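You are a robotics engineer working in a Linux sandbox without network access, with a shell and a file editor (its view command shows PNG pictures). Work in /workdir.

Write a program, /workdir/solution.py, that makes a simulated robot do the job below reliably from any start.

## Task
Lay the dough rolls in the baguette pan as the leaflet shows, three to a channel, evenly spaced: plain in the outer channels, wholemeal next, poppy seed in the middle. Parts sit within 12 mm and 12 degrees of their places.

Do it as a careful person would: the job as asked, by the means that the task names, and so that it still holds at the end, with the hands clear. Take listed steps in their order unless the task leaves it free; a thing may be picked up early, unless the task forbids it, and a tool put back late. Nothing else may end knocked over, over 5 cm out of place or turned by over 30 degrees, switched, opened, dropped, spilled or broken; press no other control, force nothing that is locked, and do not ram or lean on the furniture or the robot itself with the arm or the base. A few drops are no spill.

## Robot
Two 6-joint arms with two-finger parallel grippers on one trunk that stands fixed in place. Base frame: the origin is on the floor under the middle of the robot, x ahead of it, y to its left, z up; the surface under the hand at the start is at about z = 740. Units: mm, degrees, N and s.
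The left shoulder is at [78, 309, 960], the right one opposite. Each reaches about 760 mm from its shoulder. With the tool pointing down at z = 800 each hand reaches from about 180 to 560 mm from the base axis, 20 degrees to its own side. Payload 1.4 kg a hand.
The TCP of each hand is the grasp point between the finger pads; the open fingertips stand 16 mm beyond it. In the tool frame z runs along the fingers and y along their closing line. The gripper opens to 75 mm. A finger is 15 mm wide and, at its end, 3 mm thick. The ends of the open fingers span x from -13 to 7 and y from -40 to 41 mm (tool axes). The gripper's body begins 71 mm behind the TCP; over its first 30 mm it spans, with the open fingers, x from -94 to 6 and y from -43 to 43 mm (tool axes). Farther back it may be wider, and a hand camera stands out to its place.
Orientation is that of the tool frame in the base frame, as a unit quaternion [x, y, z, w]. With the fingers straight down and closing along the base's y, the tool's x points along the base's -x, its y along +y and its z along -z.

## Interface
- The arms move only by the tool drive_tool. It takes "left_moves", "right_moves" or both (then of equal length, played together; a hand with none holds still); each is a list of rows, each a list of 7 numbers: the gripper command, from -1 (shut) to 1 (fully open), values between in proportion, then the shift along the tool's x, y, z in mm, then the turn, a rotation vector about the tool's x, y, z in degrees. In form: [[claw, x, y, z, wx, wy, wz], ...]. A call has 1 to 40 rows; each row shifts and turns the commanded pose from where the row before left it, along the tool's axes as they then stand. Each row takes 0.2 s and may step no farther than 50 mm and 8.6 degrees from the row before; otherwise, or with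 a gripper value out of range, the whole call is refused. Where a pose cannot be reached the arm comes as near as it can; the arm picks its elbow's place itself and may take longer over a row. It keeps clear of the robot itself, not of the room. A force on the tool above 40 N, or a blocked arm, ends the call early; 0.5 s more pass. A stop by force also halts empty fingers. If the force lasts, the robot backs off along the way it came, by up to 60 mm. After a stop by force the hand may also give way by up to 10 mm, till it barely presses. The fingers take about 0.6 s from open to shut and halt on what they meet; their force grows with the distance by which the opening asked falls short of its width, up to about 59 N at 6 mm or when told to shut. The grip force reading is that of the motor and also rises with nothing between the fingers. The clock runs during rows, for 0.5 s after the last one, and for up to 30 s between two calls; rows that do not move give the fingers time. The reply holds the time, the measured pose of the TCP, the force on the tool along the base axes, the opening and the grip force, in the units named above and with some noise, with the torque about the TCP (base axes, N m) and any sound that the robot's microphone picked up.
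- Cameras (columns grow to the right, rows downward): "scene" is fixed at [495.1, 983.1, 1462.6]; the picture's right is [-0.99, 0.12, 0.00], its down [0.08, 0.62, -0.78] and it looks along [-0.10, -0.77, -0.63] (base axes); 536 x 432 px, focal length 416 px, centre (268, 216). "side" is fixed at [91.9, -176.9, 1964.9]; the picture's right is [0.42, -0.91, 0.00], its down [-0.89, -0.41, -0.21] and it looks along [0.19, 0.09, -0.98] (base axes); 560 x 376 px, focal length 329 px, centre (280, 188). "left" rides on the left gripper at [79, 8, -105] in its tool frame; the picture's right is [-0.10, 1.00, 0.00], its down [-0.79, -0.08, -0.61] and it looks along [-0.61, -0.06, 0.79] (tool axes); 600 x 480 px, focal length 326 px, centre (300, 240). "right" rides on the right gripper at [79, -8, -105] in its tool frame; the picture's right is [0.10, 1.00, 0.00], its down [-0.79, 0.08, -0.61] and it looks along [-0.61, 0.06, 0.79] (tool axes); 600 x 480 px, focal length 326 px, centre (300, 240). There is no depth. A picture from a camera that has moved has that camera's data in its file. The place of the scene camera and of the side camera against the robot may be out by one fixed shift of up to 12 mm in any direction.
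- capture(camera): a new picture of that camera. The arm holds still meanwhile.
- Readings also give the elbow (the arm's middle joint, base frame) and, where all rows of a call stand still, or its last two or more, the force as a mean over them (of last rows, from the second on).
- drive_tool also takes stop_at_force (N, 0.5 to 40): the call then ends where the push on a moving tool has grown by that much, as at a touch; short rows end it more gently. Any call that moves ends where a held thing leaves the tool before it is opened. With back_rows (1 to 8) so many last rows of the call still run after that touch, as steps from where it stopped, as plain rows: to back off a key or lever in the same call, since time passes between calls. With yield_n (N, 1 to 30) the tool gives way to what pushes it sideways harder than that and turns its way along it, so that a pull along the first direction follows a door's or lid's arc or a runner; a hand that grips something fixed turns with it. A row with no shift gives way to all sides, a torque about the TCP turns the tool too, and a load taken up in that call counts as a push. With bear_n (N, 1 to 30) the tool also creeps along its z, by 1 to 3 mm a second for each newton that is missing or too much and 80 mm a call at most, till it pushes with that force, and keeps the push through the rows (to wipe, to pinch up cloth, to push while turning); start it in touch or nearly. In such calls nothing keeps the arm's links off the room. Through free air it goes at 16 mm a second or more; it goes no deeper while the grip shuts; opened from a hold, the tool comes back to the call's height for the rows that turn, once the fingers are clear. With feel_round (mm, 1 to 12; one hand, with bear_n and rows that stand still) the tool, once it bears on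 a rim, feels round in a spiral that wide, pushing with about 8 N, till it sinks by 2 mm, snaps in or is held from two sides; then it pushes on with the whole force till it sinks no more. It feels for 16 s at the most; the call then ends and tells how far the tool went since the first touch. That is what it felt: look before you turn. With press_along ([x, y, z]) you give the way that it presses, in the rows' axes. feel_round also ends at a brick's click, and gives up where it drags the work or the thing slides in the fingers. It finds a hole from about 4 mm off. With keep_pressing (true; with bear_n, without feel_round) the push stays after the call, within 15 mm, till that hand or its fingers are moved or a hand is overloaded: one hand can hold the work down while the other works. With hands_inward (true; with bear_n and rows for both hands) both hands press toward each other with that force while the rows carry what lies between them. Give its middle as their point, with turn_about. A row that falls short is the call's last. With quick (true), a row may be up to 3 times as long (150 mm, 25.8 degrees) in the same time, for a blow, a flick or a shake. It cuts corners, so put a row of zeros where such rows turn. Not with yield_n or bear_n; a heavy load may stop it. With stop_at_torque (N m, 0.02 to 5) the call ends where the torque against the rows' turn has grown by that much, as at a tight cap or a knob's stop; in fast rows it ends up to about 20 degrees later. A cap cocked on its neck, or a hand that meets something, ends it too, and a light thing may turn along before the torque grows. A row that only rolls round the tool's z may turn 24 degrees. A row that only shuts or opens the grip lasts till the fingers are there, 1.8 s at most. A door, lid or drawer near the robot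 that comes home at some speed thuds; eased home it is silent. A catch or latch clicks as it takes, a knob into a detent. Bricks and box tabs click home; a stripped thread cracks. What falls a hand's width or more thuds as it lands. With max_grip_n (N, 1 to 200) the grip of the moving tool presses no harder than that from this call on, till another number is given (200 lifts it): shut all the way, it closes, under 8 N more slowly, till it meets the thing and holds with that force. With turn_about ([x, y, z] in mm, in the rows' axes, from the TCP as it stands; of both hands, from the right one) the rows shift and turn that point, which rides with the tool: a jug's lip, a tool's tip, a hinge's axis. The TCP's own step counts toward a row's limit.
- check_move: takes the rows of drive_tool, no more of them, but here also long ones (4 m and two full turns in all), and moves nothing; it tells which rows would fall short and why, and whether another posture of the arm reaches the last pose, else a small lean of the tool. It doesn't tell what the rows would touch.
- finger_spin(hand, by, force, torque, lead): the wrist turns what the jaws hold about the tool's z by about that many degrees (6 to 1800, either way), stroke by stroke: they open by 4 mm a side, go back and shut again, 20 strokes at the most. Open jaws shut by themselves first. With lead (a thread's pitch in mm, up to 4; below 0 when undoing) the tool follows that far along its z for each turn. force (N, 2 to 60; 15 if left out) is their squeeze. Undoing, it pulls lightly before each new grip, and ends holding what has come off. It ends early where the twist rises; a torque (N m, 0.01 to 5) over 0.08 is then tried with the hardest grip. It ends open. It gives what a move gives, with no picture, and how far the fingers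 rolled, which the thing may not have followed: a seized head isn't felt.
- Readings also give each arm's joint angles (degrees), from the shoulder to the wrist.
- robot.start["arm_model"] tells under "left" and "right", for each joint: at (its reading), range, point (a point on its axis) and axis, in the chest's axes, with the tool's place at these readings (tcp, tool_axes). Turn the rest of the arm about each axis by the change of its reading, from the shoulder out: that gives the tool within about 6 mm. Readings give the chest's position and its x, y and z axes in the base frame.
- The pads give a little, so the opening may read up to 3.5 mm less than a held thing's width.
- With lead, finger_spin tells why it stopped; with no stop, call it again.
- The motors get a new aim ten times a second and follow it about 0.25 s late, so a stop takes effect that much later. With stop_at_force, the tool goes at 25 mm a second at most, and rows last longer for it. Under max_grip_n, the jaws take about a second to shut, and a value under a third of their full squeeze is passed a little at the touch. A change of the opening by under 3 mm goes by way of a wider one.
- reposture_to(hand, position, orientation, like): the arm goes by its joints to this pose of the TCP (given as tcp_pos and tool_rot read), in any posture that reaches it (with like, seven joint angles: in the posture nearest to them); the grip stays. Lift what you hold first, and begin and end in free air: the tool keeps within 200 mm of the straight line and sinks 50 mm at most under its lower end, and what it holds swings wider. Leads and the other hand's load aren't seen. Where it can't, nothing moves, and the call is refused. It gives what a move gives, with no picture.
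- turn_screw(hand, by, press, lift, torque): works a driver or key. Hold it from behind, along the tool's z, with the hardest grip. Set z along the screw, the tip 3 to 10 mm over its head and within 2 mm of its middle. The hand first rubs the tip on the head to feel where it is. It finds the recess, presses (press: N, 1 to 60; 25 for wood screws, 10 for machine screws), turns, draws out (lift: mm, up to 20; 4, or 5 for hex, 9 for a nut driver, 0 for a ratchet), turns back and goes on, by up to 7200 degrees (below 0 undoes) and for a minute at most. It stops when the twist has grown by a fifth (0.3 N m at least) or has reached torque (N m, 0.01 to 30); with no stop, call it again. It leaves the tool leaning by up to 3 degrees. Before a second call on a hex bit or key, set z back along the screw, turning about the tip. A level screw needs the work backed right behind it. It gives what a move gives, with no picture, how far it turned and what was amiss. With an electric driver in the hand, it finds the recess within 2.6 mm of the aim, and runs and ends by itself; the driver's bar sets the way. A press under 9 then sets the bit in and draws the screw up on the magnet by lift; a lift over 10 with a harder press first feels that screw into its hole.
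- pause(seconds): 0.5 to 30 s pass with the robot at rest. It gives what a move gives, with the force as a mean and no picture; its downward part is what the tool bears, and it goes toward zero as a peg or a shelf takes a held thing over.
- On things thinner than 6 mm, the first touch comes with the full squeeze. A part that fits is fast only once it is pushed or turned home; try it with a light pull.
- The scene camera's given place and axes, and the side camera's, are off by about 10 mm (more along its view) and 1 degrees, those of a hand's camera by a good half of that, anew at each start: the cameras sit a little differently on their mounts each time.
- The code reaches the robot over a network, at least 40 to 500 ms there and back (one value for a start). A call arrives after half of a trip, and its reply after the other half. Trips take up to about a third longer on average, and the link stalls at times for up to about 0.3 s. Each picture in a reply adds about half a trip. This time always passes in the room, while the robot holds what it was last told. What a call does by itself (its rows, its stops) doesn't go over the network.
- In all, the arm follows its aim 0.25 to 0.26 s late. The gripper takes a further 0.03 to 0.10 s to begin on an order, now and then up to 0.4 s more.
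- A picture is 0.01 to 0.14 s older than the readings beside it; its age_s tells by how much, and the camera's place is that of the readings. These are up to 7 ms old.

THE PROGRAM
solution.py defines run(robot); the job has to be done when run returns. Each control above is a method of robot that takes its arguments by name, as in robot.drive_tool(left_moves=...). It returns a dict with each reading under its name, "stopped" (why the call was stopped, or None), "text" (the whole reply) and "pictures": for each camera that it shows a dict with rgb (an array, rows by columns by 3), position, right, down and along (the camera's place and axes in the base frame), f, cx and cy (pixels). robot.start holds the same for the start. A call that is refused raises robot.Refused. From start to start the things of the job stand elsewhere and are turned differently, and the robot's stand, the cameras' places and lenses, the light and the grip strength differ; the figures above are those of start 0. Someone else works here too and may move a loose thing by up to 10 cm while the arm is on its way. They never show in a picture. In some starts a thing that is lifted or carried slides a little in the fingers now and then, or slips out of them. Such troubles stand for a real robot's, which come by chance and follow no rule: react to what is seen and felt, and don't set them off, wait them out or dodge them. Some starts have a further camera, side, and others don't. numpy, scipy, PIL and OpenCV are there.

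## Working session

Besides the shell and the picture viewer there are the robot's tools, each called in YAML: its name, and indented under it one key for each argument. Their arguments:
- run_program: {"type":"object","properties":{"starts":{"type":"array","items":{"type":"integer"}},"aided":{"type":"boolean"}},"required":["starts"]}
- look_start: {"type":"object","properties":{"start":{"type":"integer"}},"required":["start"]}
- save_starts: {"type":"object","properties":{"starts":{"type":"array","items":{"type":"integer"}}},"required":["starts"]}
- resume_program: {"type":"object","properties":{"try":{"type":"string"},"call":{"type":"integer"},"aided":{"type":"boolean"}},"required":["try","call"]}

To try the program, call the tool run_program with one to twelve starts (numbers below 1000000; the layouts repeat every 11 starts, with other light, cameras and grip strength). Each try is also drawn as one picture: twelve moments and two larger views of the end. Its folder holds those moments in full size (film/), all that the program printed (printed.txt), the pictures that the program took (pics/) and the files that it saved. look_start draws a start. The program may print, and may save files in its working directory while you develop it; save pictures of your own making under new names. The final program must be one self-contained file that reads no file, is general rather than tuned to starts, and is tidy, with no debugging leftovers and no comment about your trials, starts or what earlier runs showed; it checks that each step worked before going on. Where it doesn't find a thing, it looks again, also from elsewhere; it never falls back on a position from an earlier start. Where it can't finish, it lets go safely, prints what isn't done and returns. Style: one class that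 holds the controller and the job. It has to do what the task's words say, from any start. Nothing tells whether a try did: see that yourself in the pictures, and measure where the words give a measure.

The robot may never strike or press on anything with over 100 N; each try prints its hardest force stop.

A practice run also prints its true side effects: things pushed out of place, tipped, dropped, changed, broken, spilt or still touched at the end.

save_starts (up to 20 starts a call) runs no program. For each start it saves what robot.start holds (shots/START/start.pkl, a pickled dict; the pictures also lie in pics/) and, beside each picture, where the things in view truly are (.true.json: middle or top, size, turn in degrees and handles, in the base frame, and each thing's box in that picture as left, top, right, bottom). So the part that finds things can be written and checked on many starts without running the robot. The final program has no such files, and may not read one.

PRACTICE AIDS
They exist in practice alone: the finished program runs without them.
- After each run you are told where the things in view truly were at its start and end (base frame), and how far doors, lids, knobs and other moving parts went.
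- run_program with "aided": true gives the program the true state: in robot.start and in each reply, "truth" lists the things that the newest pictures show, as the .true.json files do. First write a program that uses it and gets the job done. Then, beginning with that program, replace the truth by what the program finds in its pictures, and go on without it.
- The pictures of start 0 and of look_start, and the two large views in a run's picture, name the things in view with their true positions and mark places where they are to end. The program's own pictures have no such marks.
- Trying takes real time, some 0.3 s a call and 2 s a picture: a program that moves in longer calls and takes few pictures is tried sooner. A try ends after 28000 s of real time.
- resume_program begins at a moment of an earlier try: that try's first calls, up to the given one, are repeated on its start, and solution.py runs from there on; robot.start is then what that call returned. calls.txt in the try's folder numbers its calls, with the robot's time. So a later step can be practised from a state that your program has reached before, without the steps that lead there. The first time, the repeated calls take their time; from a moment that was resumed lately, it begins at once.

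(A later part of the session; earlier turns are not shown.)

View /workdir/v/end_a.png

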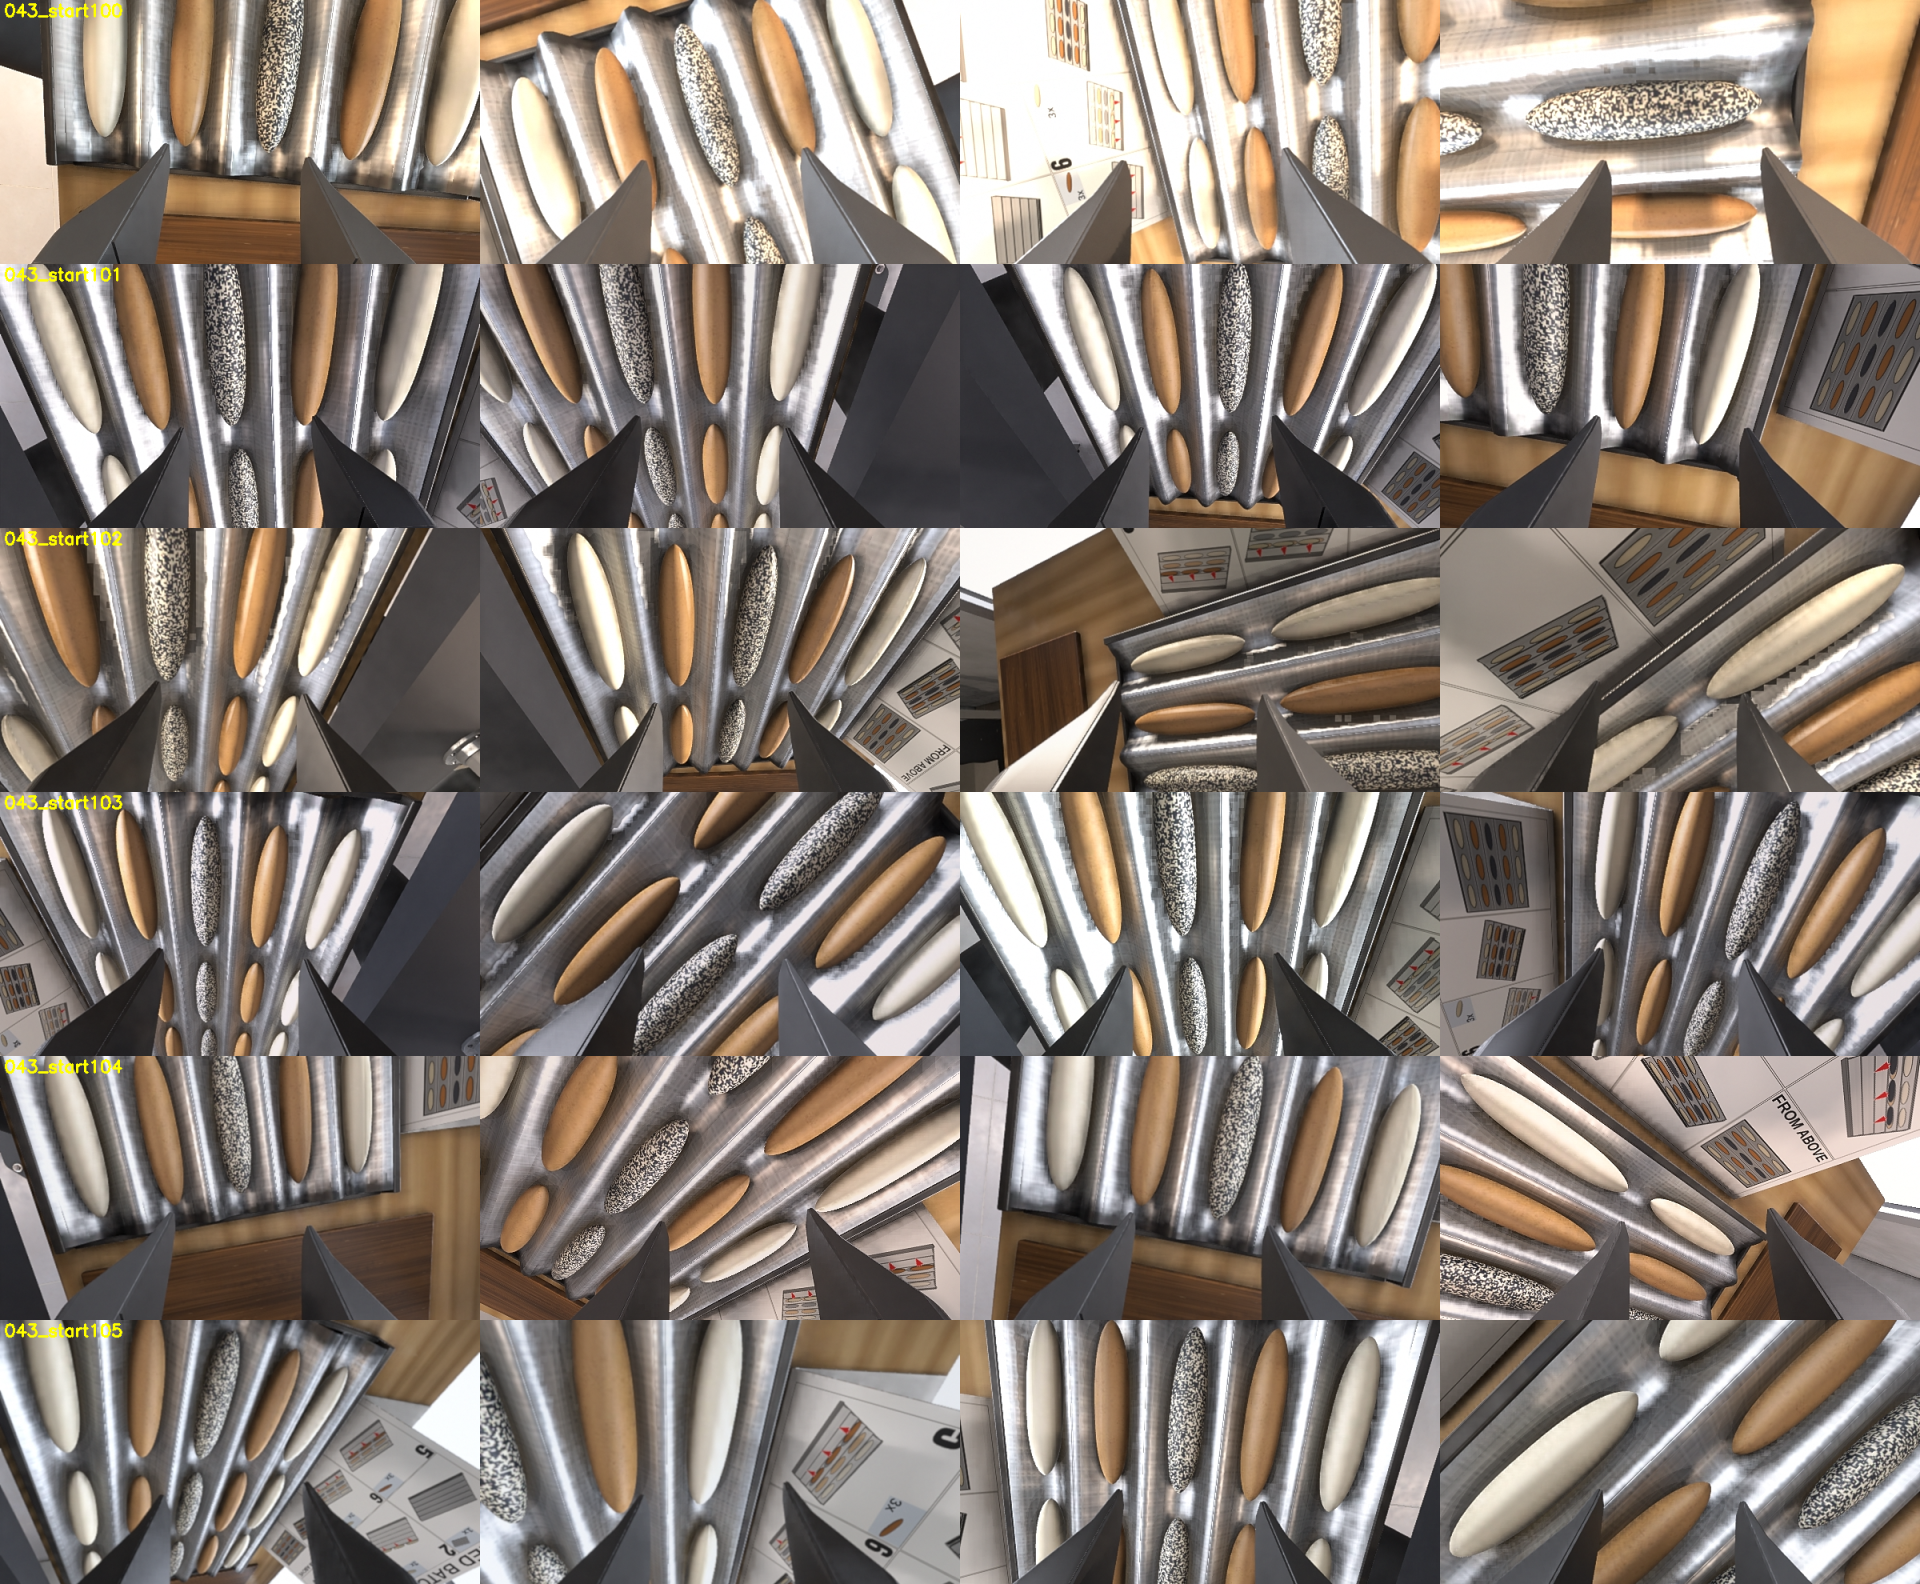

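View /workdir/v/end_b.png

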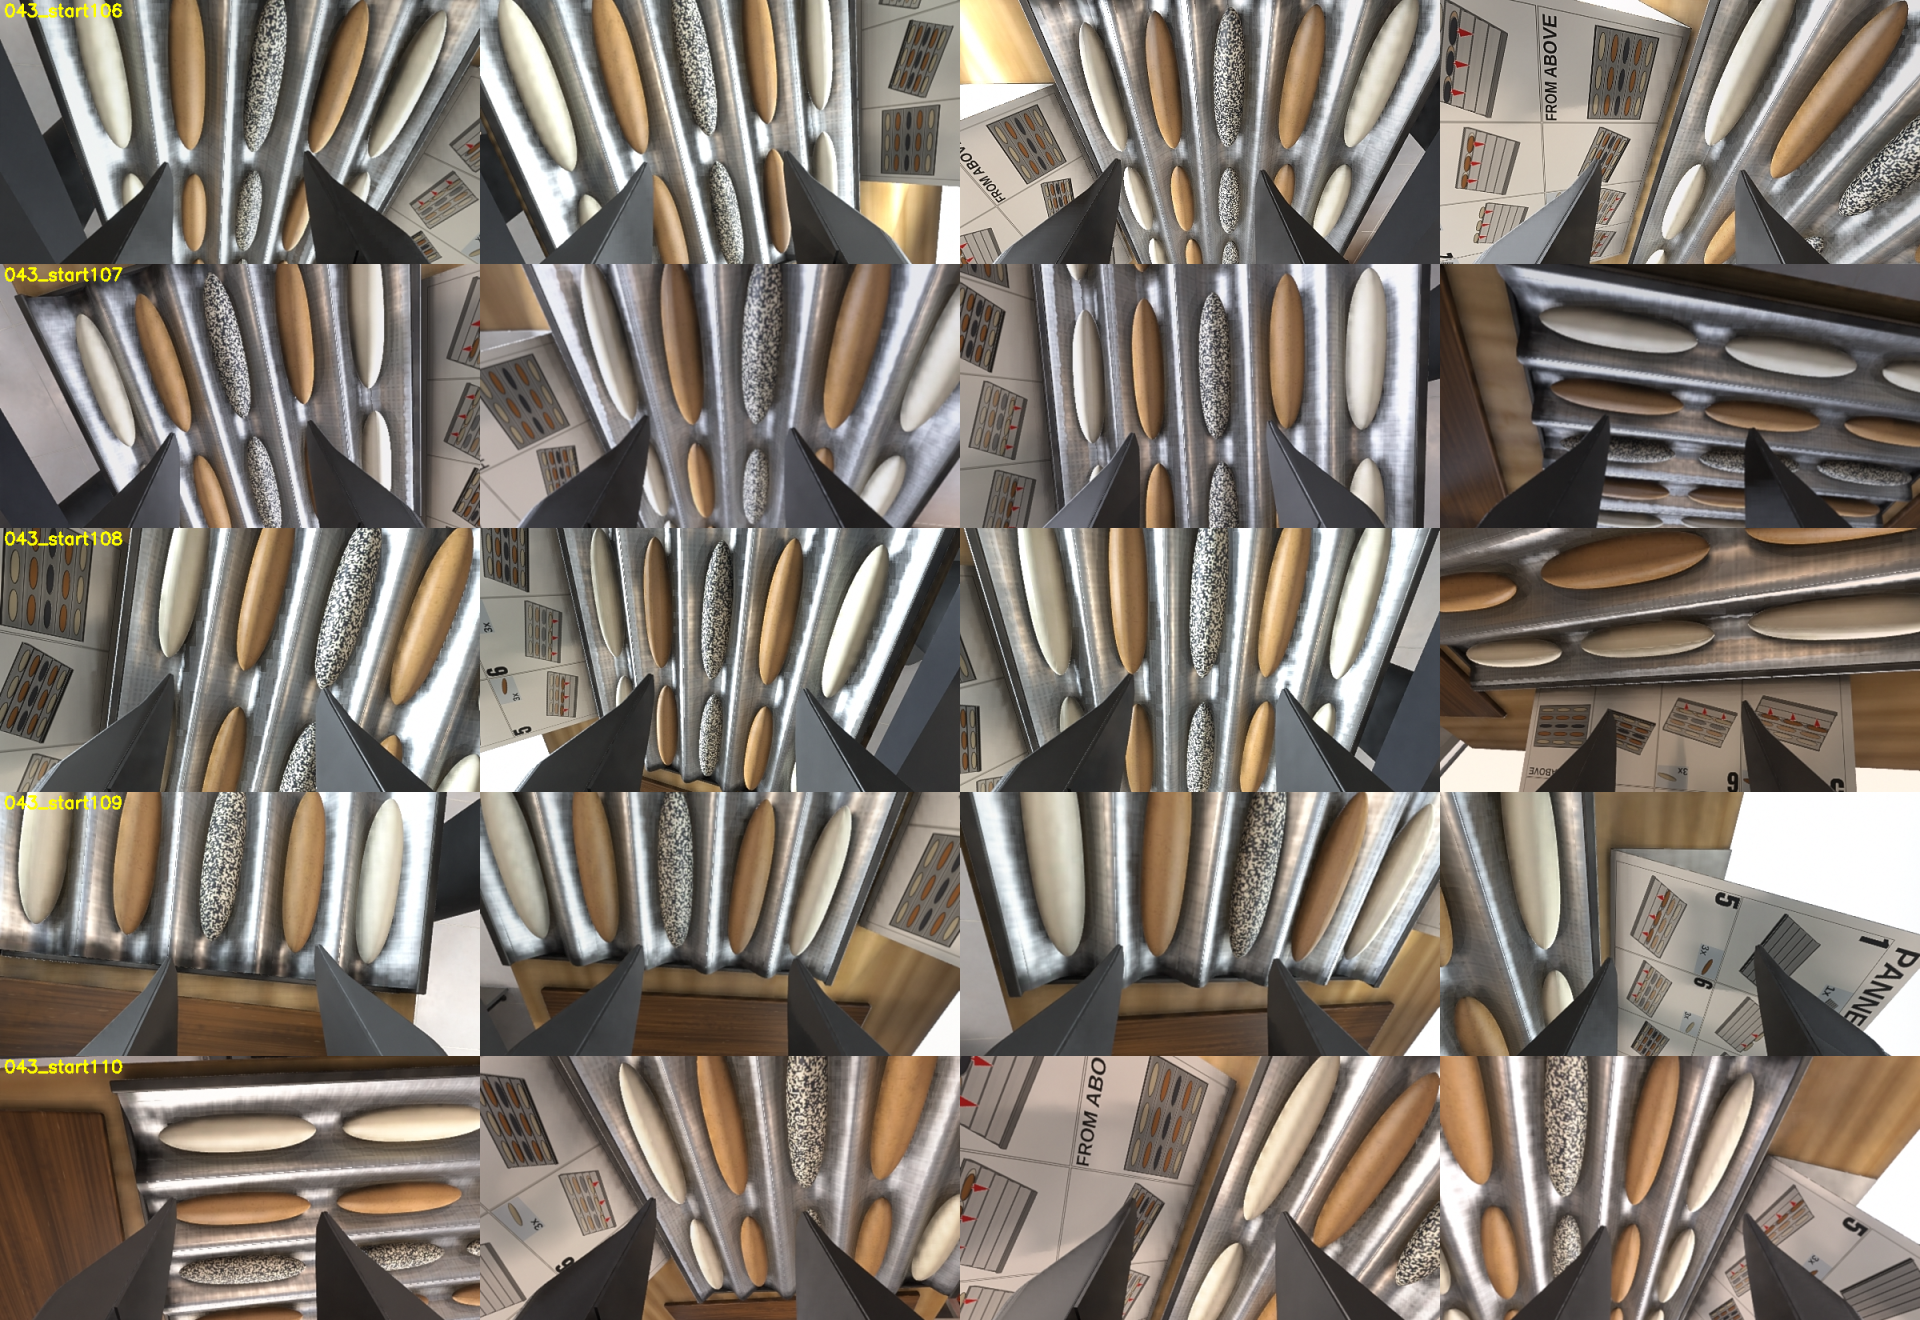

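```bash
cd /workdir && cmp solution.py old/final_e59.py && cat > solution.py <<'E'
def run(robot):
    seen = {}
    for camera in ("scene", "side"):
        try:
            truth = robot.capture(camera=camera)["truth"]
        except robot.Refused:
            continue
        for t in truth:
            if "roll" in t["name"]:
                seen[round(t["centre"][0] / 10), round(t["centre"][1] / 10)] = t["tilt"]
    print(len(seen), "tilts", sorted(seen.values()))
E
for d in runs/043_*; do echo $d $(tail -1 $d/calls.txt); done
```

```text
runs/043_start100 606 1238.1 s drive_tool
runs/043_start101 459 889.9 s drive_tool
runs/043_start102 822 1671.3 s drive_tool
runs/043_start103 669 1205.5 s drive_tool
runs/043_start104 642 1200.5 s drive_tool
runs/043_start105 663 1354.5 s drive_tool
runs/043_start106 640 1217.1 s drive_tool
runs/043_start107 638 1229.4 s drive_tool
runs/043_start108 543 1078.9 s drive_tool
runs/043_start109 852 1494.5 s drive_tool
runs/043_start110 488 875.0 s drive_tool
```

resume_program:
  try: "043_start100"
  call: 606
  aided: true

```text
start 100: the program ran to its end; ended at 1239 s after 2 calls; force stops 0; side effects: none; picture: runs/044_start100/film.png
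truly, at the start (base frame, mm): five channel baguette pan middle [429.0, 85.0, 757.0], turned -90.0 degrees; plain dough roll middle [277.0, 560.0, 767.0], turned -94.0 degrees; poppy seed dough roll middle [335.0, 554.0, 767.0], turned -96.0 degrees; wholemeal dough roll middle [394.0, 553.0, 767.0], turned -94.0 degrees; plain dough roll middle [453.0, 551.0, 767.0], turned -94.0 degrees; wholemeal dough roll middle [510.0, 538.0, 767.0], turned -95.0 degrees; wholemeal dough roll middle [569.0, 537.0, 767.0], turned -96.0 degrees; plain dough roll middle [758.0, 391.0, 756.0], turned -159.0 degrees; poppy seed dough roll middle [753.0, 596.0, 762.0], turned 17.0 degrees; wholemeal dough roll middle [274.0, -361.0, 767.0], turned -87.0 degrees; plain dough roll middle [332.0, -356.0, 767.0], turned -86.0 degrees; plain dough roll middle [390.0, -350.0, 767.0], turned -90.0 degrees; poppy seed dough roll middle [449.0, -352.0, 767.0], turned -90.0 degrees; wholemeal dough roll middle [507.0, -344.0, 767.0], turned -88.0 degrees; plain dough roll middle [586.0, -327.0, 767.0], turned -104.0 degrees; wholemeal dough roll middle [726.0, -346.0, 766.0], turned 9.0 degrees
truly, at the end (base frame, mm): five channel baguette pan middle [428.0, 84.0, 757.0], turned -90.0 degrees; plain dough roll middle [272.0, 276.0, 761.0], turned -91.0 degrees; poppy seed dough roll middle [429.0, 274.0, 761.0], turned -91.0 degrees; wholemeal dough roll middle [350.0, 274.0, 761.0], turned -92.0 degrees; plain dough roll middle [584.0, 274.0, 761.0], turned -94.0 degrees; wholemeal dough roll middle [508.0, 86.0, 761.0], turned 88.0 degrees; wholemeal dough roll middle [506.0, 273.0, 761.0], turned -92.0 degrees; plain dough roll middle [274.0, 86.0, 761.0], turned 89.0 degrees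; poppy seed dough roll middle [427.0, 84.0, 761.0], turned -92.0 degrees; wholemeal dough roll middle [351.0, -107.0, 761.0], turned 88.0 degrees; plain dough roll middle [272.0, -104.0, 761.0], turned 89.0 degrees; plain dough roll middle [582.0, -107.0, 761.0], turned -91.0 degrees; poppy seed dough roll middle [429.0, -107.0, 761.0], turned 88.0 degrees; wholemeal dough roll middle [507.0, -108.0, 761.0], turned 86.0 degrees; plain dough roll middle [584.0, 84.0, 761.0], turned -89.0 degrees; wholemeal dough roll middle [352.0, 84.0, 761.0], turned 89.0 degrees
15 tilts [2, 2, 3, 4, 4, 4, 5, 5, 6, 6, 6, 7, 8, 8, 13]
```

resume_program:
  try: "043_start101"
  call: 459
  aided: true

```text
start 101: the program ran to its end; ended at 891 s after 2 calls; force stops 0; side effects: none; picture: runs/045_start101/film.png
truly, at the start (base frame, mm): five channel baguette pan middle [380.0, 45.0, 757.0], turned -90.0 degrees; plain dough roll middle [234.0, 525.0, 767.0], turned -89.0 degrees; poppy seed dough roll middle [309.0, 513.0, 767.0], turned -95.0 degrees; wholemeal dough roll middle [368.0, 515.0, 767.0], turned -92.0 degrees; plain dough roll middle [427.0, 514.0, 767.0], turned -92.0 degrees; wholemeal dough roll middle [484.0, 502.0, 767.0], turned -94.0 degrees; wholemeal dough roll middle [543.0, 503.0, 767.0], turned -95.0 degrees; plain dough roll middle [665.0, 553.0, 767.0], turned -93.0 degrees; poppy seed dough roll middle [739.0, 366.0, 756.0], turned -150.0 degrees; wholemeal dough roll middle [209.0, -421.0, 767.0], turned -90.0 degrees; plain dough roll middle [268.0, -419.0, 767.0], turned -90.0 degrees; plain dough roll middle [327.0, -417.0, 767.0], turned -93.0 degrees; poppy seed dough roll middle [385.0, -422.0, 767.0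], turned -93.0 degrees; wholemeal dough roll middle [444.0, -418.0, 767.0], turned -92.0 degrees; plain dough roll middle [502.0, -424.0, 767.0], turned -90.0 degrees; wholemeal dough roll middle [627.0, -463.0, 767.0], turned 117.0 degrees
truly, at the end (base frame, mm): five channel baguette pan middle [380.0, 45.0, 757.0], turned -90.0 degrees; plain dough roll middle [534.0, 233.0, 761.0], turned -93.0 degrees; poppy seed dough roll middle [379.0, 236.0, 761.0], turned -92.0 degrees; wholemeal dough roll middle [301.0, 236.0, 761.0], turned -92.0 degrees; plain dough roll middle [535.0, 43.0, 761.0], turned -91.0 degrees; wholemeal dough roll middle [459.0, 45.0, 761.0], turned 87.0 degrees; wholemeal dough roll middle [456.0, 232.0, 761.0], turned -93.0 degrees; plain dough roll middle [223.0, 236.0, 761.0], turned -92.0 degrees; poppy seed dough roll middle [381.0, 49.0, 761.0], turned 90.0 degrees; wholemeal dough roll middle [303.0, 45.0, 761.0], turned 90.0 degrees; plain dough roll middle [225.0, -143.0, 761.0], turned 89.0 degrees; plain dough roll middle [225.0, 48.0, 761.0], turned 89.0 degrees; poppy seed dough roll middle [379.0, -145.0, 761.0], turned -92.0 degrees; wholemeal dough roll middle [456.0, -146.0, 761.0], turned -92.0 degrees; plain dough roll middle [534.0, -148.0, 761.0], turned -93.0 degrees; wholemeal dough roll middle [301.0, -144.0, 761.0], turned -90.0 degrees
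15 tilts [2, 2, 2, 2, 2, 2, 3, 3, 3, 3, 3, 4, 4, 9, 9]
```

resume_program:
  try: "043_start102"
  call: 822
  aided: true

```text
start 102: the program ran to its end; ended at 1672 s after 2 calls; force stops 0; side effects: none; picture: runs/046_start102/film.png
truly, at the start (base frame, mm): five channel baguette pan middle [330.0, 45.0, 757.0], turned -90.0 degrees; plain dough roll middle [159.0, 507.0, 767.0], turned -88.0 degrees; poppy seed dough roll middle [217.0, 506.0, 767.0], turned -91.0 degrees; wholemeal dough roll middle [276.0, 512.0, 767.0], turned -88.0 degrees; plain dough roll middle [334.0, 515.0, 767.0], turned -88.0 degrees; wholemeal dough roll middle [666.0, 326.0, 756.0], turned 14.0 degrees; wholemeal dough roll middle [683.0, 465.0, 755.0], turned 98.0 degrees; plain dough roll middle [448.0, 519.0, 767.0], turned -48.0 degrees; poppy seed dough roll middle [569.0, 512.0, 767.0], turned -89.0 degrees; wholemeal dough roll middle [195.0, -386.0, 767.0], turned -94.0 degrees; plain dough roll middle [253.0, -387.0, 767.0], turned -93.0 degrees; plain dough roll middle [312.0, -388.0, 767.0], turned -96.0 degrees; poppy seed dough roll middle [363.0, -459.0, 767.0], turned 87.0 degrees; wholemeal dough roll middle [429.0, -396.0, 767.0], turned -95.0 degrees; plain dough roll middle [527.0, -463.0, 767.0], turned 33.0 degrees; wholemeal dough roll middle [675.0, -294.0, 755.0], turned 127.0 degrees
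truly, at the end (base frame, mm): five channel baguette pan middle [362.0, 46.0, 757.0], turned -90.0 degrees; plain dough roll middle [208.0, 50.0, 761.0], turned 89.0 degrees; poppy seed dough roll middle [364.0, 51.0, 761.0], turned 89.0 degrees; wholemeal dough roll middle [438.0, 237.0, 761.0], turned -93.0 degrees; plain dough roll middle [207.0, 238.0, 761.0], turned 90.0 degrees; wholemeal dough roll middle [283.0, 48.0, 761.0], turned -90.0 degrees; wholemeal dough roll middle [283.0, 237.0, 761.0], turned -90.0 degrees; plain dough roll middle [519.0, 237.0, 761.0], turned 88.0 degrees; poppy seed dough roll middle [363.0, 236.0, 761.0], turned 89.0 degrees; wholemeal dough roll middle [439.0, 48.0, 761.0], turned -91.0 degrees; plain dough roll middle [206.0, -143.0, 761.0], turned -90.0 degrees; plain dough roll middle [519.0, 48.0, 761.0], turned 90.0 degrees; poppy seed dough roll middle [364.0, -141.0, 761.0], turned 88.0 degrees; wholemeal dough roll middle [439.0, -142.0, 761.0], turned -92.0 degrees; plain dough roll middle [517.0, -143.0, 761.0], turned -92.0 degrees; wholemeal dough roll middle [283.0, -144.0, 761.0], turned -91.0 degrees
15 tilts [2, 2, 2, 3, 3, 3, 3, 3, 4, 4, 4, 5, 6, 6, 8]
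```

resume_program:
  try: "043_start103"
  call: 669
  aided: true

```text
start 103: the program ran to its end; ended at 1206 s after 2 calls; force stops 0; side effects: none; picture: runs/047_start103/film.png
truly, at the start (base frame, mm): five channel baguette pan middle [380.0, 45.0, 757.0], turned -90.0 degrees; plain dough roll middle [201.0, 506.0, 767.0], turned -77.0 degrees; poppy seed dough roll middle [284.0, 472.0, 767.0], turned -90.0 degrees; wholemeal dough roll middle [342.0, 478.0, 767.0], turned -88.0 degrees; plain dough roll middle [401.0, 482.0, 767.0], turned -88.0 degrees; wholemeal dough roll middle [459.0, 474.0, 767.0], turned -89.0 degrees; wholemeal dough roll middle [518.0, 480.0, 767.0], turned -90.0 degrees; plain dough roll middle [576.0, 481.0, 767.0], turned -90.0 degrees; poppy seed dough roll middle [706.0, 468.0, 761.0], turned -156.0 degrees; wholemeal dough roll middle [213.0, -381.0, 767.0], turned -91.0 degrees; plain dough roll middle [271.0, -380.0, 767.0], turned -90.0 degrees; plain dough roll middle [330.0, -378.0, 767.0], turned -94.0 degrees; poppy seed dough roll middle [388.0, -385.0, 767.0], turned -94.0 degrees; wholemeal dough roll middle [676.0, -319.0, 755.0], turned 89.0 degrees; plain dough roll middle [506.0, -388.0, 767.0], turned -91.0 degrees; wholemeal dough roll middle [564.0, -392.0, 767.0], turned -92.0 degrees
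truly, at the end (base frame, mm): five channel baguette pan middle [380.0, 45.0, 757.0], turned -90.0 degrees; plain dough roll middle [223.0, 235.0, 761.0], turned -91.0 degrees; poppy seed dough roll middle [379.0, 236.0, 761.0], turned -91.0 degrees; wholemeal dough roll middle [456.0, 235.0, 761.0], turned -92.0 degrees; plain dough roll middle [225.0, 47.0, 761.0], turned 89.0 degrees; wholemeal dough roll middle [456.0, 45.0, 761.0], turned -92.0 degrees; wholemeal dough roll middle [303.0, 236.0, 761.0], turned 89.0 degrees; plain dough roll middle [534.0, 234.0, 761.0], turned -92.0 degrees; poppy seed dough roll middle [381.0, 48.0, 761.0], turned 89.0 degrees; wholemeal dough roll middle [303.0, -143.0, 761.0], turned 90.0 degrees; plain dough roll middle [225.0, -145.0, 761.0], turned 88.0 degrees; plain dough roll middle [537.0, 41.0, 761.0], turned 89.0 degrees; poppy seed dough roll middle [379.0, -144.0, 761.0], turned -91.0 degrees; wholemeal dough roll middle [303.0, 44.0, 761.0], turned 89.0 degrees; plain dough roll middle [534.0, -145.0, 761.0], turned -92.0 degrees; wholemeal dough roll middle [459.0, -145.0, 761.0], turned 89.0 degrees
15 tilts [2, 2, 2, 3, 3, 4, 4, 4, 5, 6, 6, 7, 7, 8, 8]
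```

resume_program:
  try: "043_start104"
  call: 642
  aided: true

```text
start 104: the program ran to its end; ended at 1201 s after 2 calls; force stops 0; side effects: none; picture: runs/048_start104/film.png
truly, at the start (base frame, mm): five channel baguette pan middle [380.0, -5.0, 757.0], turned -90.0 degrees; plain dough roll middle [221.0, 425.0, 767.0], turned -85.0 degrees; poppy seed dough roll middle [275.0, 399.0, 767.0], turned 94.0 degrees; wholemeal dough roll middle [338.0, 435.0, 767.0], turned -85.0 degrees; plain dough roll middle [396.0, 441.0, 767.0], turned -85.0 degrees; wholemeal dough roll middle [487.0, 404.0, 767.0], turned 91.0 degrees; wholemeal dough roll middle [742.0, 440.0, 756.0], turned 97.0 degrees; plain dough roll middle [572.0, 448.0, 767.0], turned -87.0 degrees; poppy seed dough roll middle [651.0, 507.0, 767.0], turned 88.0 degrees; wholemeal dough roll middle [192.0, -441.0, 767.0], turned 107.0 degrees; plain dough roll middle [274.0, -432.0, 767.0], turned -90.0 degrees; plain dough roll middle [333.0, -430.0, 767.0], turned -93.0 degrees; poppy seed dough roll middle [391.0, -435.0, 767.0], turned -93.0 degrees; wholemeal dough roll middle [450.0, -431.0, 767.0], turned -91.0 degrees; plain dough roll middle [508.0, -437.0, 767.0], turned -90.0 degrees; wholemeal dough roll middle [636.0, -415.0, 767.0], turned 117.0 degrees
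truly, at the end (base frame, mm): five channel baguette pan middle [380.0, -5.0, 757.0], turned -90.0 degrees; plain dough roll middle [226.0, -7.0, 761.0], turned 88.0 degrees; poppy seed dough roll middle [379.0, -7.0, 761.0], turned -91.0 degrees; wholemeal dough roll middle [457.0, 185.0, 761.0], turned -93.0 degrees; plain dough roll middle [223.0, 185.0, 761.0], turned -92.0 degrees; wholemeal dough roll middle [459.0, -3.0, 761.0], turned 89.0 degrees; wholemeal dough roll middle [303.0, 185.0, 761.0], turned 89.0 degrees; plain dough roll middle [537.0, 186.0, 761.0], turned 89.0 degrees; poppy seed dough roll middle [381.0, 185.0, 761.0], turned 89.0 degrees; wholemeal dough roll middle [303.0, -196.0, 761.0], turned 90.0 degrees; plain dough roll middle [223.0, -196.0, 761.0], turned -90.0 degrees; plain dough roll middle [538.0, -3.0, 761.0], turned 87.0 degrees; poppy seed dough roll middle [381.0, -195.0, 761.0], turned 88.0 degrees; wholemeal dough roll middle [457.0, -194.0, 761.0], turned -92.0 degrees; plain dough roll middle [535.0, -193.0, 761.0], turned -91.0 degrees; wholemeal dough roll middle [301.0, -7.0, 761.0], turned -91.0 degrees
15 tilts [2, 2, 2, 3, 4, 4, 4, 4, 4, 6, 7, 8, 8, 9, 10]
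```

resume_program:
  try: "043_start105"
  call: 663
  aided: true

```text
start 105: the program ran to its end; ended at 1356 s after 2 calls; force stops 0; side effects: none; picture: runs/049_start105/film.png
truly, at the start (base frame, mm): five channel baguette pan middle [380.0, -55.0, 757.0], turned -90.0 degrees; plain dough roll middle [266.0, 400.0, 767.0], turned -86.0 degrees; poppy seed dough roll middle [325.0, 401.0, 767.0], turned -89.0 degrees; wholemeal dough roll middle [383.0, 408.0, 767.0], turned -86.0 degrees; plain dough roll middle [441.0, 413.0, 767.0], turned -87.0 degrees; wholemeal dough roll middle [500.0, 407.0, 767.0], turned -88.0 degrees; wholemeal dough roll middle [558.0, 414.0, 767.0], turned -89.0 degrees; plain dough roll middle [617.0, 417.0, 767.0], turned -88.0 degrees; poppy seed dough roll middle [756.0, 384.0, 759.0], turned 144.0 degrees; wholemeal dough roll middle [200.0, -530.0, 767.0], turned 77.0 degrees; plain dough roll middle [275.0, -474.0, 767.0], turned -87.0 degrees; plain dough roll middle [333.0, -469.0, 767.0], turned -91.0 degrees; poppy seed dough roll middle [392.0, -473.0, 767.0], turned -91.0 degrees; wholemeal dough roll middle [709.0, -418.0, 752.0], turned 111.0 degrees; plain dough roll middle [509.0, -470.0, 767.0], turned -88.0 degrees; wholemeal dough roll middle [568.0, -471.0, 767.0], turned -89.0 degrees
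truly, at the end (base frame, mm): five channel baguette pan middle [380.0, -55.0, 757.0], turned -90.0 degrees; plain dough roll middle [225.0, -55.0, 761.0], turned 89.0 degrees; poppy seed dough roll middle [381.0, 135.0, 761.0], turned 89.0 degrees; wholemeal dough roll middle [303.0, 135.0, 761.0], turned 89.0 degrees; plain dough roll middle [535.0, 130.0, 761.0], turned -92.0 degrees; wholemeal dough roll middle [459.0, -56.0, 761.0], turned 88.0 degrees; wholemeal dough roll middle [459.0, 134.0, 761.0], turned 88.0 degrees; plain dough roll middle [223.0, 135.0, 761.0], turned -91.0 degrees; poppy seed dough roll middle [381.0, -57.0, 761.0], turned 89.0 degrees; wholemeal dough roll middle [303.0, -245.0, 761.0], turned 89.0 degrees; plain dough roll middle [223.0, -244.0, 761.0], turned -91.0 degrees; plain dough roll middle [535.0, -248.0, 761.0], turned -93.0 degrees; poppy seed dough roll middle [379.0, -245.0, 761.0], turned -92.0 degrees; wholemeal dough roll middle [301.0, -59.0, 761.0], turned -91.0 degrees; plain dough roll middle [538.0, -61.0, 761.0], turned 86.0 degrees; wholemeal dough roll middle [459.0, -245.0, 761.0], turned 89.0 degrees
15 tilts [2, 2, 3, 4, 4, 4, 5, 5, 6, 6, 6, 7, 7, 8, 9]
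```

resume_program:
  try: "043_start106"
  call: 640
  aided: true

```text
start 106: the program ran to its end; ended at 1217 s after 2 calls; force stops 0; side effects: none; picture: runs/050_start106/film.png
truly, at the start (base frame, mm): five channel baguette pan middle [380.0, 95.0, 757.0], turned -90.0 degrees; plain dough roll middle [235.0, 545.0, 767.0], turned -86.0 degrees; poppy seed dough roll middle [294.0, 546.0, 767.0], turned -89.0 degrees; wholemeal dough roll middle [352.0, 553.0, 767.0], turned -86.0 degrees; plain dough roll middle [411.0, 558.0, 767.0], turned -86.0 degrees; wholemeal dough roll middle [469.0, 552.0, 767.0], turned -88.0 degrees; wholemeal dough roll middle [528.0, 560.0, 767.0], turned -89.0 degrees; plain dough roll middle [586.0, 562.0, 767.0], turned -88.0 degrees; poppy seed dough roll middle [699.0, 538.0, 756.0], turned 86.0 degrees; wholemeal dough roll middle [229.0, -367.0, 767.0], turned -87.0 degrees; plain dough roll middle [288.0, -362.0, 767.0], turned -86.0 degrees; plain dough roll middle [346.0, -355.0, 767.0], turned -89.0 degrees; poppy seed dough roll middle [405.0, -357.0, 767.0], turned -90.0 degrees; wholemeal dough roll middle [463.0, -350.0, 767.0], turned -88.0 degrees; plain dough roll middle [747.0, -332.0, 752.0], turned -95.0 degrees; wholemeal dough roll middle [590.0, -317.0, 767.0], turned 105.0 degrees
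truly, at the end (base frame, mm): five channel baguette pan middle [380.0, 95.0, 757.0], turned -90.0 degrees; plain dough roll middle [223.0, 286.0, 761.0], turned -91.0 degrees; poppy seed dough roll middle [379.0, 285.0, 761.0], turned -91.0 degrees; wholemeal dough roll middle [301.0, 286.0, 761.0], turned -91.0 degrees; plain dough roll middle [538.0, 98.0, 761.0], turned 88.0 degrees; wholemeal dough roll middle [460.0, 96.0, 761.0], turned 88.0 degrees; wholemeal dough roll middle [457.0, 286.0, 761.0], turned -91.0 degrees; plain dough roll middle [538.0, 284.0, 761.0], turned 87.0 degrees; poppy seed dough roll middle [381.0, 97.0, 761.0], turned 89.0 degrees; wholemeal dough roll middle [303.0, -93.0, 761.0], turned 89.0 degrees; plain dough roll middle [225.0, -95.0, 761.0], turned 89.0 degrees; plain dough roll middle [535.0, -91.0, 761.0], turned -92.0 degrees; poppy seed dough roll middle [381.0, -95.0, 761.0], turned 89.0 degrees; wholemeal dough roll middle [457.0, -96.0, 761.0], turned -91.0 degrees; plain dough roll middle [223.0, 93.0, 761.0], turned -91.0 degrees; wholemeal dough roll middle [301.0, 93.0, 761.0], turned -92.0 degrees
15 tilts [2, 2, 2, 3, 3, 4, 4, 5, 5, 6, 6, 6, 7, 8, 8]
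```

resume_program:
  try: "043_start107"
  call: 638
  aided: true

```text
start 107: the program ran to its end; ended at 1230 s after 2 calls; force stops 0; side effects: none; picture: runs/051_start107/film.png
truly, at the start (base frame, mm): five channel baguette pan middle [430.0, 95.0, 757.0], turned -90.0 degrees; plain dough roll middle [261.0, 525.0, 767.0], turned 79.0 degrees; poppy seed dough roll middle [339.0, 500.0, 767.0], turned -88.0 degrees; wholemeal dough roll middle [397.0, 538.0, 767.0], turned -91.0 degrees; plain dough roll middle [459.0, 524.0, 767.0], turned -91.0 degrees; wholemeal dough roll middle [514.0, 528.0, 767.0], turned -92.0 degrees; wholemeal dough roll middle [763.0, 471.0, 756.0], turned 106.0 degrees; plain dough roll middle [631.0, 529.0, 767.0], turned -92.0 degrees; poppy seed dough roll middle [689.0, 525.0, 767.0], turned -92.0 degrees; wholemeal dough roll middle [275.0, -364.0, 767.0], turned -92.0 degrees; plain dough roll middle [334.0, -363.0, 767.0], turned -91.0 degrees; plain dough roll middle [393.0, -362.0, 767.0], turned -95.0 degrees; poppy seed dough roll middle [702.0, -423.0, 767.0], turned -75.0 degrees; wholemeal dough roll middle [509.0, -415.0, 767.0], turned 90.0 degrees; plain dough roll middle [568.0, -375.0, 767.0], turned -92.0 degrees; wholemeal dough roll middle [618.0, -446.0, 767.0], turned 91.0 degrees
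truly, at the end (base frame, mm): five channel baguette pan middle [430.0, 95.0, 757.0], turned -90.0 degrees; plain dough roll middle [275.0, 286.0, 761.0], turned 88.0 degrees; poppy seed dough roll middle [431.0, 99.0, 761.0], turned 89.0 degrees; wholemeal dough roll middle [506.0, 284.0, 761.0], turned -92.0 degrees; plain dough roll middle [585.0, 96.0, 761.0], turned -91.0 degrees; wholemeal dough roll middle [509.0, 95.0, 761.0], turned 89.0 degrees; wholemeal dough roll middle [350.0, 286.0, 761.0], turned -91.0 degrees; plain dough roll middle [585.0, 284.0, 761.0], turned -90.0 degrees; poppy seed dough roll middle [428.0, 285.0, 761.0], turned -91.0 degrees; wholemeal dough roll middle [507.0, -94.0, 761.0], turned -91.0 degrees; plain dough roll middle [275.0, -94.0, 761.0], turned 89.0 degrees; plain dough roll middle [275.0, 96.0, 761.0], turned 89.0 degrees; poppy seed dough roll middle [431.0, -95.0, 761.0], turned 88.0 degrees; wholemeal dough roll middle [351.0, -97.0, 761.0], turned -90.0 degrees; plain dough roll middle [584.0, -95.0, 761.0], turned -92.0 degrees; wholemeal dough roll middle [353.0, 91.0, 761.0], turned 89.0 degrees
15 tilts [2, 2, 2, 2, 2, 3, 3, 3, 4, 4, 4, 5, 6, 6, 6]
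```

resume_program:
  try: "043_start108"
  call: 543
  aided: true

```text
start 108: the program ran to its end; ended at 1080 s after 2 calls; force stops 0; side effects: none; picture: runs/052_start108/film.png
truly, at the start (base frame, mm): five channel baguette pan middle [380.0, -5.0, 757.0], turned -90.0 degrees; plain dough roll middle [216.0, 437.0, 767.0], turned -88.0 degrees; poppy seed dough roll middle [274.0, 436.0, 767.0], turned -91.0 degrees; wholemeal dough roll middle [333.0, 441.0, 767.0], turned -89.0 degrees; plain dough roll middle [391.0, 443.0, 767.0], turned -89.0 degrees; wholemeal dough roll middle [450.0, 436.0, 767.0], turned -90.0 degrees; wholemeal dough roll middle [509.0, 440.0, 767.0], turned -91.0 degrees; plain dough roll middle [692.0, 491.0, 762.0], turned -28.0 degrees; poppy seed dough roll middle [716.0, 366.0, 759.0], turned -21.0 degrees; wholemeal dough roll middle [225.0, -433.0, 767.0], turned -90.0 degrees; plain dough roll middle [284.0, -431.0, 767.0], turned -90.0 degrees; plain dough roll middle [343.0, -428.0, 767.0], turned -93.0 degrees; poppy seed dough roll middle [401.0, -434.0, 767.0], turned -93.0 degrees; wholemeal dough roll middle [458.0, -483.0, 767.0], turned 95.0 degrees; plain dough roll middle [555.0, -404.0, 767.0], turned -94.0 degrees; wholemeal dough roll middle [649.0, -324.0, 763.0], turned 76.0 degrees
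truly, at the end (base frame, mm): five channel baguette pan middle [380.0, -5.0, 757.0], turned -90.0 degrees; plain dough roll middle [225.0, -5.0, 761.0], turned 88.0 degrees; poppy seed dough roll middle [379.0, 185.0, 761.0], turned -92.0 degrees; wholemeal dough roll middle [301.0, 187.0, 761.0], turned -90.0 degrees; plain dough roll middle [535.0, 186.0, 761.0], turned -93.0 degrees; wholemeal dough roll middle [459.0, 0.0, 761.0], turned 88.0 degrees; wholemeal dough roll middle [457.0, 187.0, 761.0], turned -91.0 degrees; plain dough roll middle [225.0, 186.0, 761.0], turned 90.0 degrees; poppy seed dough roll middle [379.0, -1.0, 761.0], turned -91.0 degrees; wholemeal dough roll middle [456.0, -196.0, 761.0], turned -92.0 degrees; plain dough roll middle [223.0, -196.0, 761.0], turned -90.0 degrees; plain dough roll middle [535.0, -193.0, 761.0], turned -92.0 degrees; poppy seed dough roll middle [379.0, -194.0, 761.0], turned -92.0 degrees; wholemeal dough roll middle [303.0, -194.0, 761.0], turned 88.0 degrees; plain dough roll middle [535.0, -6.0, 761.0], turned -90.0 degrees; wholemeal dough roll middle [303.0, -6.0, 761.0], turned 88.0 degrees
15 tilts [2, 2, 3, 3, 3, 4, 4, 5, 5, 6, 6, 6, 6, 6, 10]
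```

resume_program:
  try: "043_start109"
  call: 852
  aided: true

```text
start 109: the program ran to its end; ended at 1495 s after 2 calls; force stops 0; side effects: none; picture: runs/053_start109/film.png
truly, at the start (base frame, mm): five channel baguette pan middle [430.0, -55.0, 757.0], turned -90.0 degrees; plain dough roll middle [241.0, 423.0, 767.0], turned 79.0 degrees; poppy seed dough roll middle [323.0, 364.0, 767.0], turned -92.0 degrees; wholemeal dough roll middle [382.0, 367.0, 767.0], turned -90.0 degrees; plain dough roll middle [440.0, 369.0, 767.0], turned -90.0 degrees; wholemeal dough roll middle [669.0, 421.0, 767.0], turned -96.0 degrees; wholemeal dough roll middle [767.0, 439.0, 756.0], turned 100.0 degrees; plain dough roll middle [583.0, 349.0, 767.0], turned 110.0 degrees; poppy seed dough roll middle [763.0, 244.0, 759.0], turned 159.0 degrees; wholemeal dough roll middle [278.0, -504.0, 767.0], turned -88.0 degrees; plain dough roll middle [337.0, -500.0, 767.0], turned -87.0 degrees; plain dough roll middle [395.0, -495.0, 767.0], turned -91.0 degrees; poppy seed dough roll middle [774.0, -457.0, 752.0], turned 118.0 degrees; wholemeal dough roll middle [463.0, -462.0, 767.0], turned 79.0 degrees; plain dough roll middle [576.0, -476.0, 767.0], turned 88.0 degrees; wholemeal dough roll middle [630.0, -496.0, 767.0], turned -89.0 degrees
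truly, at the end (base frame, mm): five channel baguette pan middle [429.0, -55.0, 757.0], turned -90.0 degrees; plain dough roll middle [272.0, -54.0, 761.0], turned -91.0 degrees; poppy seed dough roll middle [427.0, 134.0, 761.0], turned -93.0 degrees; wholemeal dough roll middle [505.0, 136.0, 761.0], turned -92.0 degrees; plain dough roll middle [274.0, 139.0, 761.0], turned 89.0 degrees; wholemeal dough roll middle [349.0, 136.0, 761.0], turned -91.0 degrees; wholemeal dough roll middle [350.0, -52.0, 761.0], turned -91.0 degrees; plain dough roll middle [586.0, 135.0, 761.0], turned 87.0 degrees; poppy seed dough roll middle [428.0, -53.0, 761.0], turned -92.0 degrees; wholemeal dough roll middle [350.0, -243.0, 761.0], turned -91.0 degrees; plain dough roll middle [272.0, -244.0, 761.0], turned -91.0 degrees; plain dough roll middle [584.0, -242.0, 761.0], turned -93.0 degrees; poppy seed dough roll middle [430.0, -240.0, 761.0], turned 91.0 degrees; wholemeal dough roll middle [506.0, -56.0, 761.0], turned -92.0 degrees; plain dough roll middle [584.0, -53.0, 761.0], turned -91.0 degrees; wholemeal dough roll middle [509.0, -244.0, 761.0], turned 87.0 degrees
15 tilts [2, 2, 2, 2, 2, 2, 2, 3, 3, 3, 4, 5, 7, 7, 7]
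```

resume_program:
  try: "043_start110"
  call: 488
  aided: true

```text
start 110: the program ran to its end; ended at 875 s after 2 calls; force stops 0; side effects: none; picture: runs/054_start110/film.png
truly, at the start (base frame, mm): five channel baguette pan middle [380.0, -5.0, 757.0], turned -90.0 degrees; plain dough roll middle [238.0, 413.0, 767.0], turned -86.0 degrees; poppy seed dough roll middle [296.0, 414.0, 767.0], turned -88.0 degrees; wholemeal dough roll middle [354.0, 422.0, 767.0], turned -86.0 degrees; plain dough roll middle [413.0, 427.0, 767.0], turned -86.0 degrees; wholemeal dough roll middle [727.0, 319.0, 756.0], turned 67.0 degrees; wholemeal dough roll middle [494.0, 397.0, 767.0], turned 72.0 degrees; plain dough roll middle [588.0, 433.0, 767.0], turned -88.0 degrees; poppy seed dough roll middle [664.0, 514.0, 767.0], turned -65.0 degrees; wholemeal dough roll middle [220.0, -440.0, 767.0], turned 84.0 degrees; plain dough roll middle [284.0, -427.0, 767.0], turned -92.0 degrees; plain dough roll middle [343.0, -427.0, 767.0], turned -95.0 degrees; poppy seed dough roll middle [401.0, -435.0, 767.0], turned -96.0 degrees; wholemeal dough roll middle [460.0, -433.0, 767.0], turned -94.0 degrees; plain dough roll middle [518.0, -442.0, 767.0], turned -92.0 degrees; wholemeal dough roll middle [654.0, -407.0, 767.0], turned -51.0 degrees
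truly, at the end (base frame, mm): five channel baguette pan middle [380.0, -5.0, 757.0], turned -90.0 degrees; plain dough roll middle [223.0, -2.0, 761.0], turned -91.0 degrees; poppy seed dough roll middle [381.0, -4.0, 761.0], turned 89.0 degrees; wholemeal dough roll middle [301.0, 182.0, 761.0], turned -91.0 degrees; plain dough roll middle [534.0, 183.0, 761.0], turned -93.0 degrees; wholemeal dough roll middle [303.0, -3.0, 761.0], turned 88.0 degrees; wholemeal dough roll middle [460.0, 186.0, 761.0], turned 87.0 degrees; plain dough roll middle [225.0, 185.0, 761.0], turned 89.0 degrees; poppy seed dough roll middle [381.0, 184.0, 761.0], turned 88.0 degrees; wholemeal dough roll middle [459.0, -195.0, 761.0], turned 88.0 degrees; plain dough roll middle [223.0, -193.0, 761.0], turned -91.0 degrees; plain dough roll middle [537.0, -5.0, 761.0], turned 88.0 degrees; poppy seed dough roll middle [379.0, -196.0, 761.0], turned -92.0 degrees; wholemeal dough roll middle [459.0, -7.0, 761.0], turned 89.0 degrees; plain dough roll middle [535.0, -192.0, 761.0], turned -93.0 degrees; wholemeal dough roll middle [301.0, -194.0, 761.0], turned -91.0 degrees
15 tilts [2, 2, 2, 2, 2, 2, 3, 3, 3, 4, 4, 4, 4, 5, 5]
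```

```bash
cd /workdir && cp solution.py probe.py && cp old/final_e59.py solution.py && md5sum solution.py
```

```text
f26708b423e640288222b7dec548f8b5  solution.py
```

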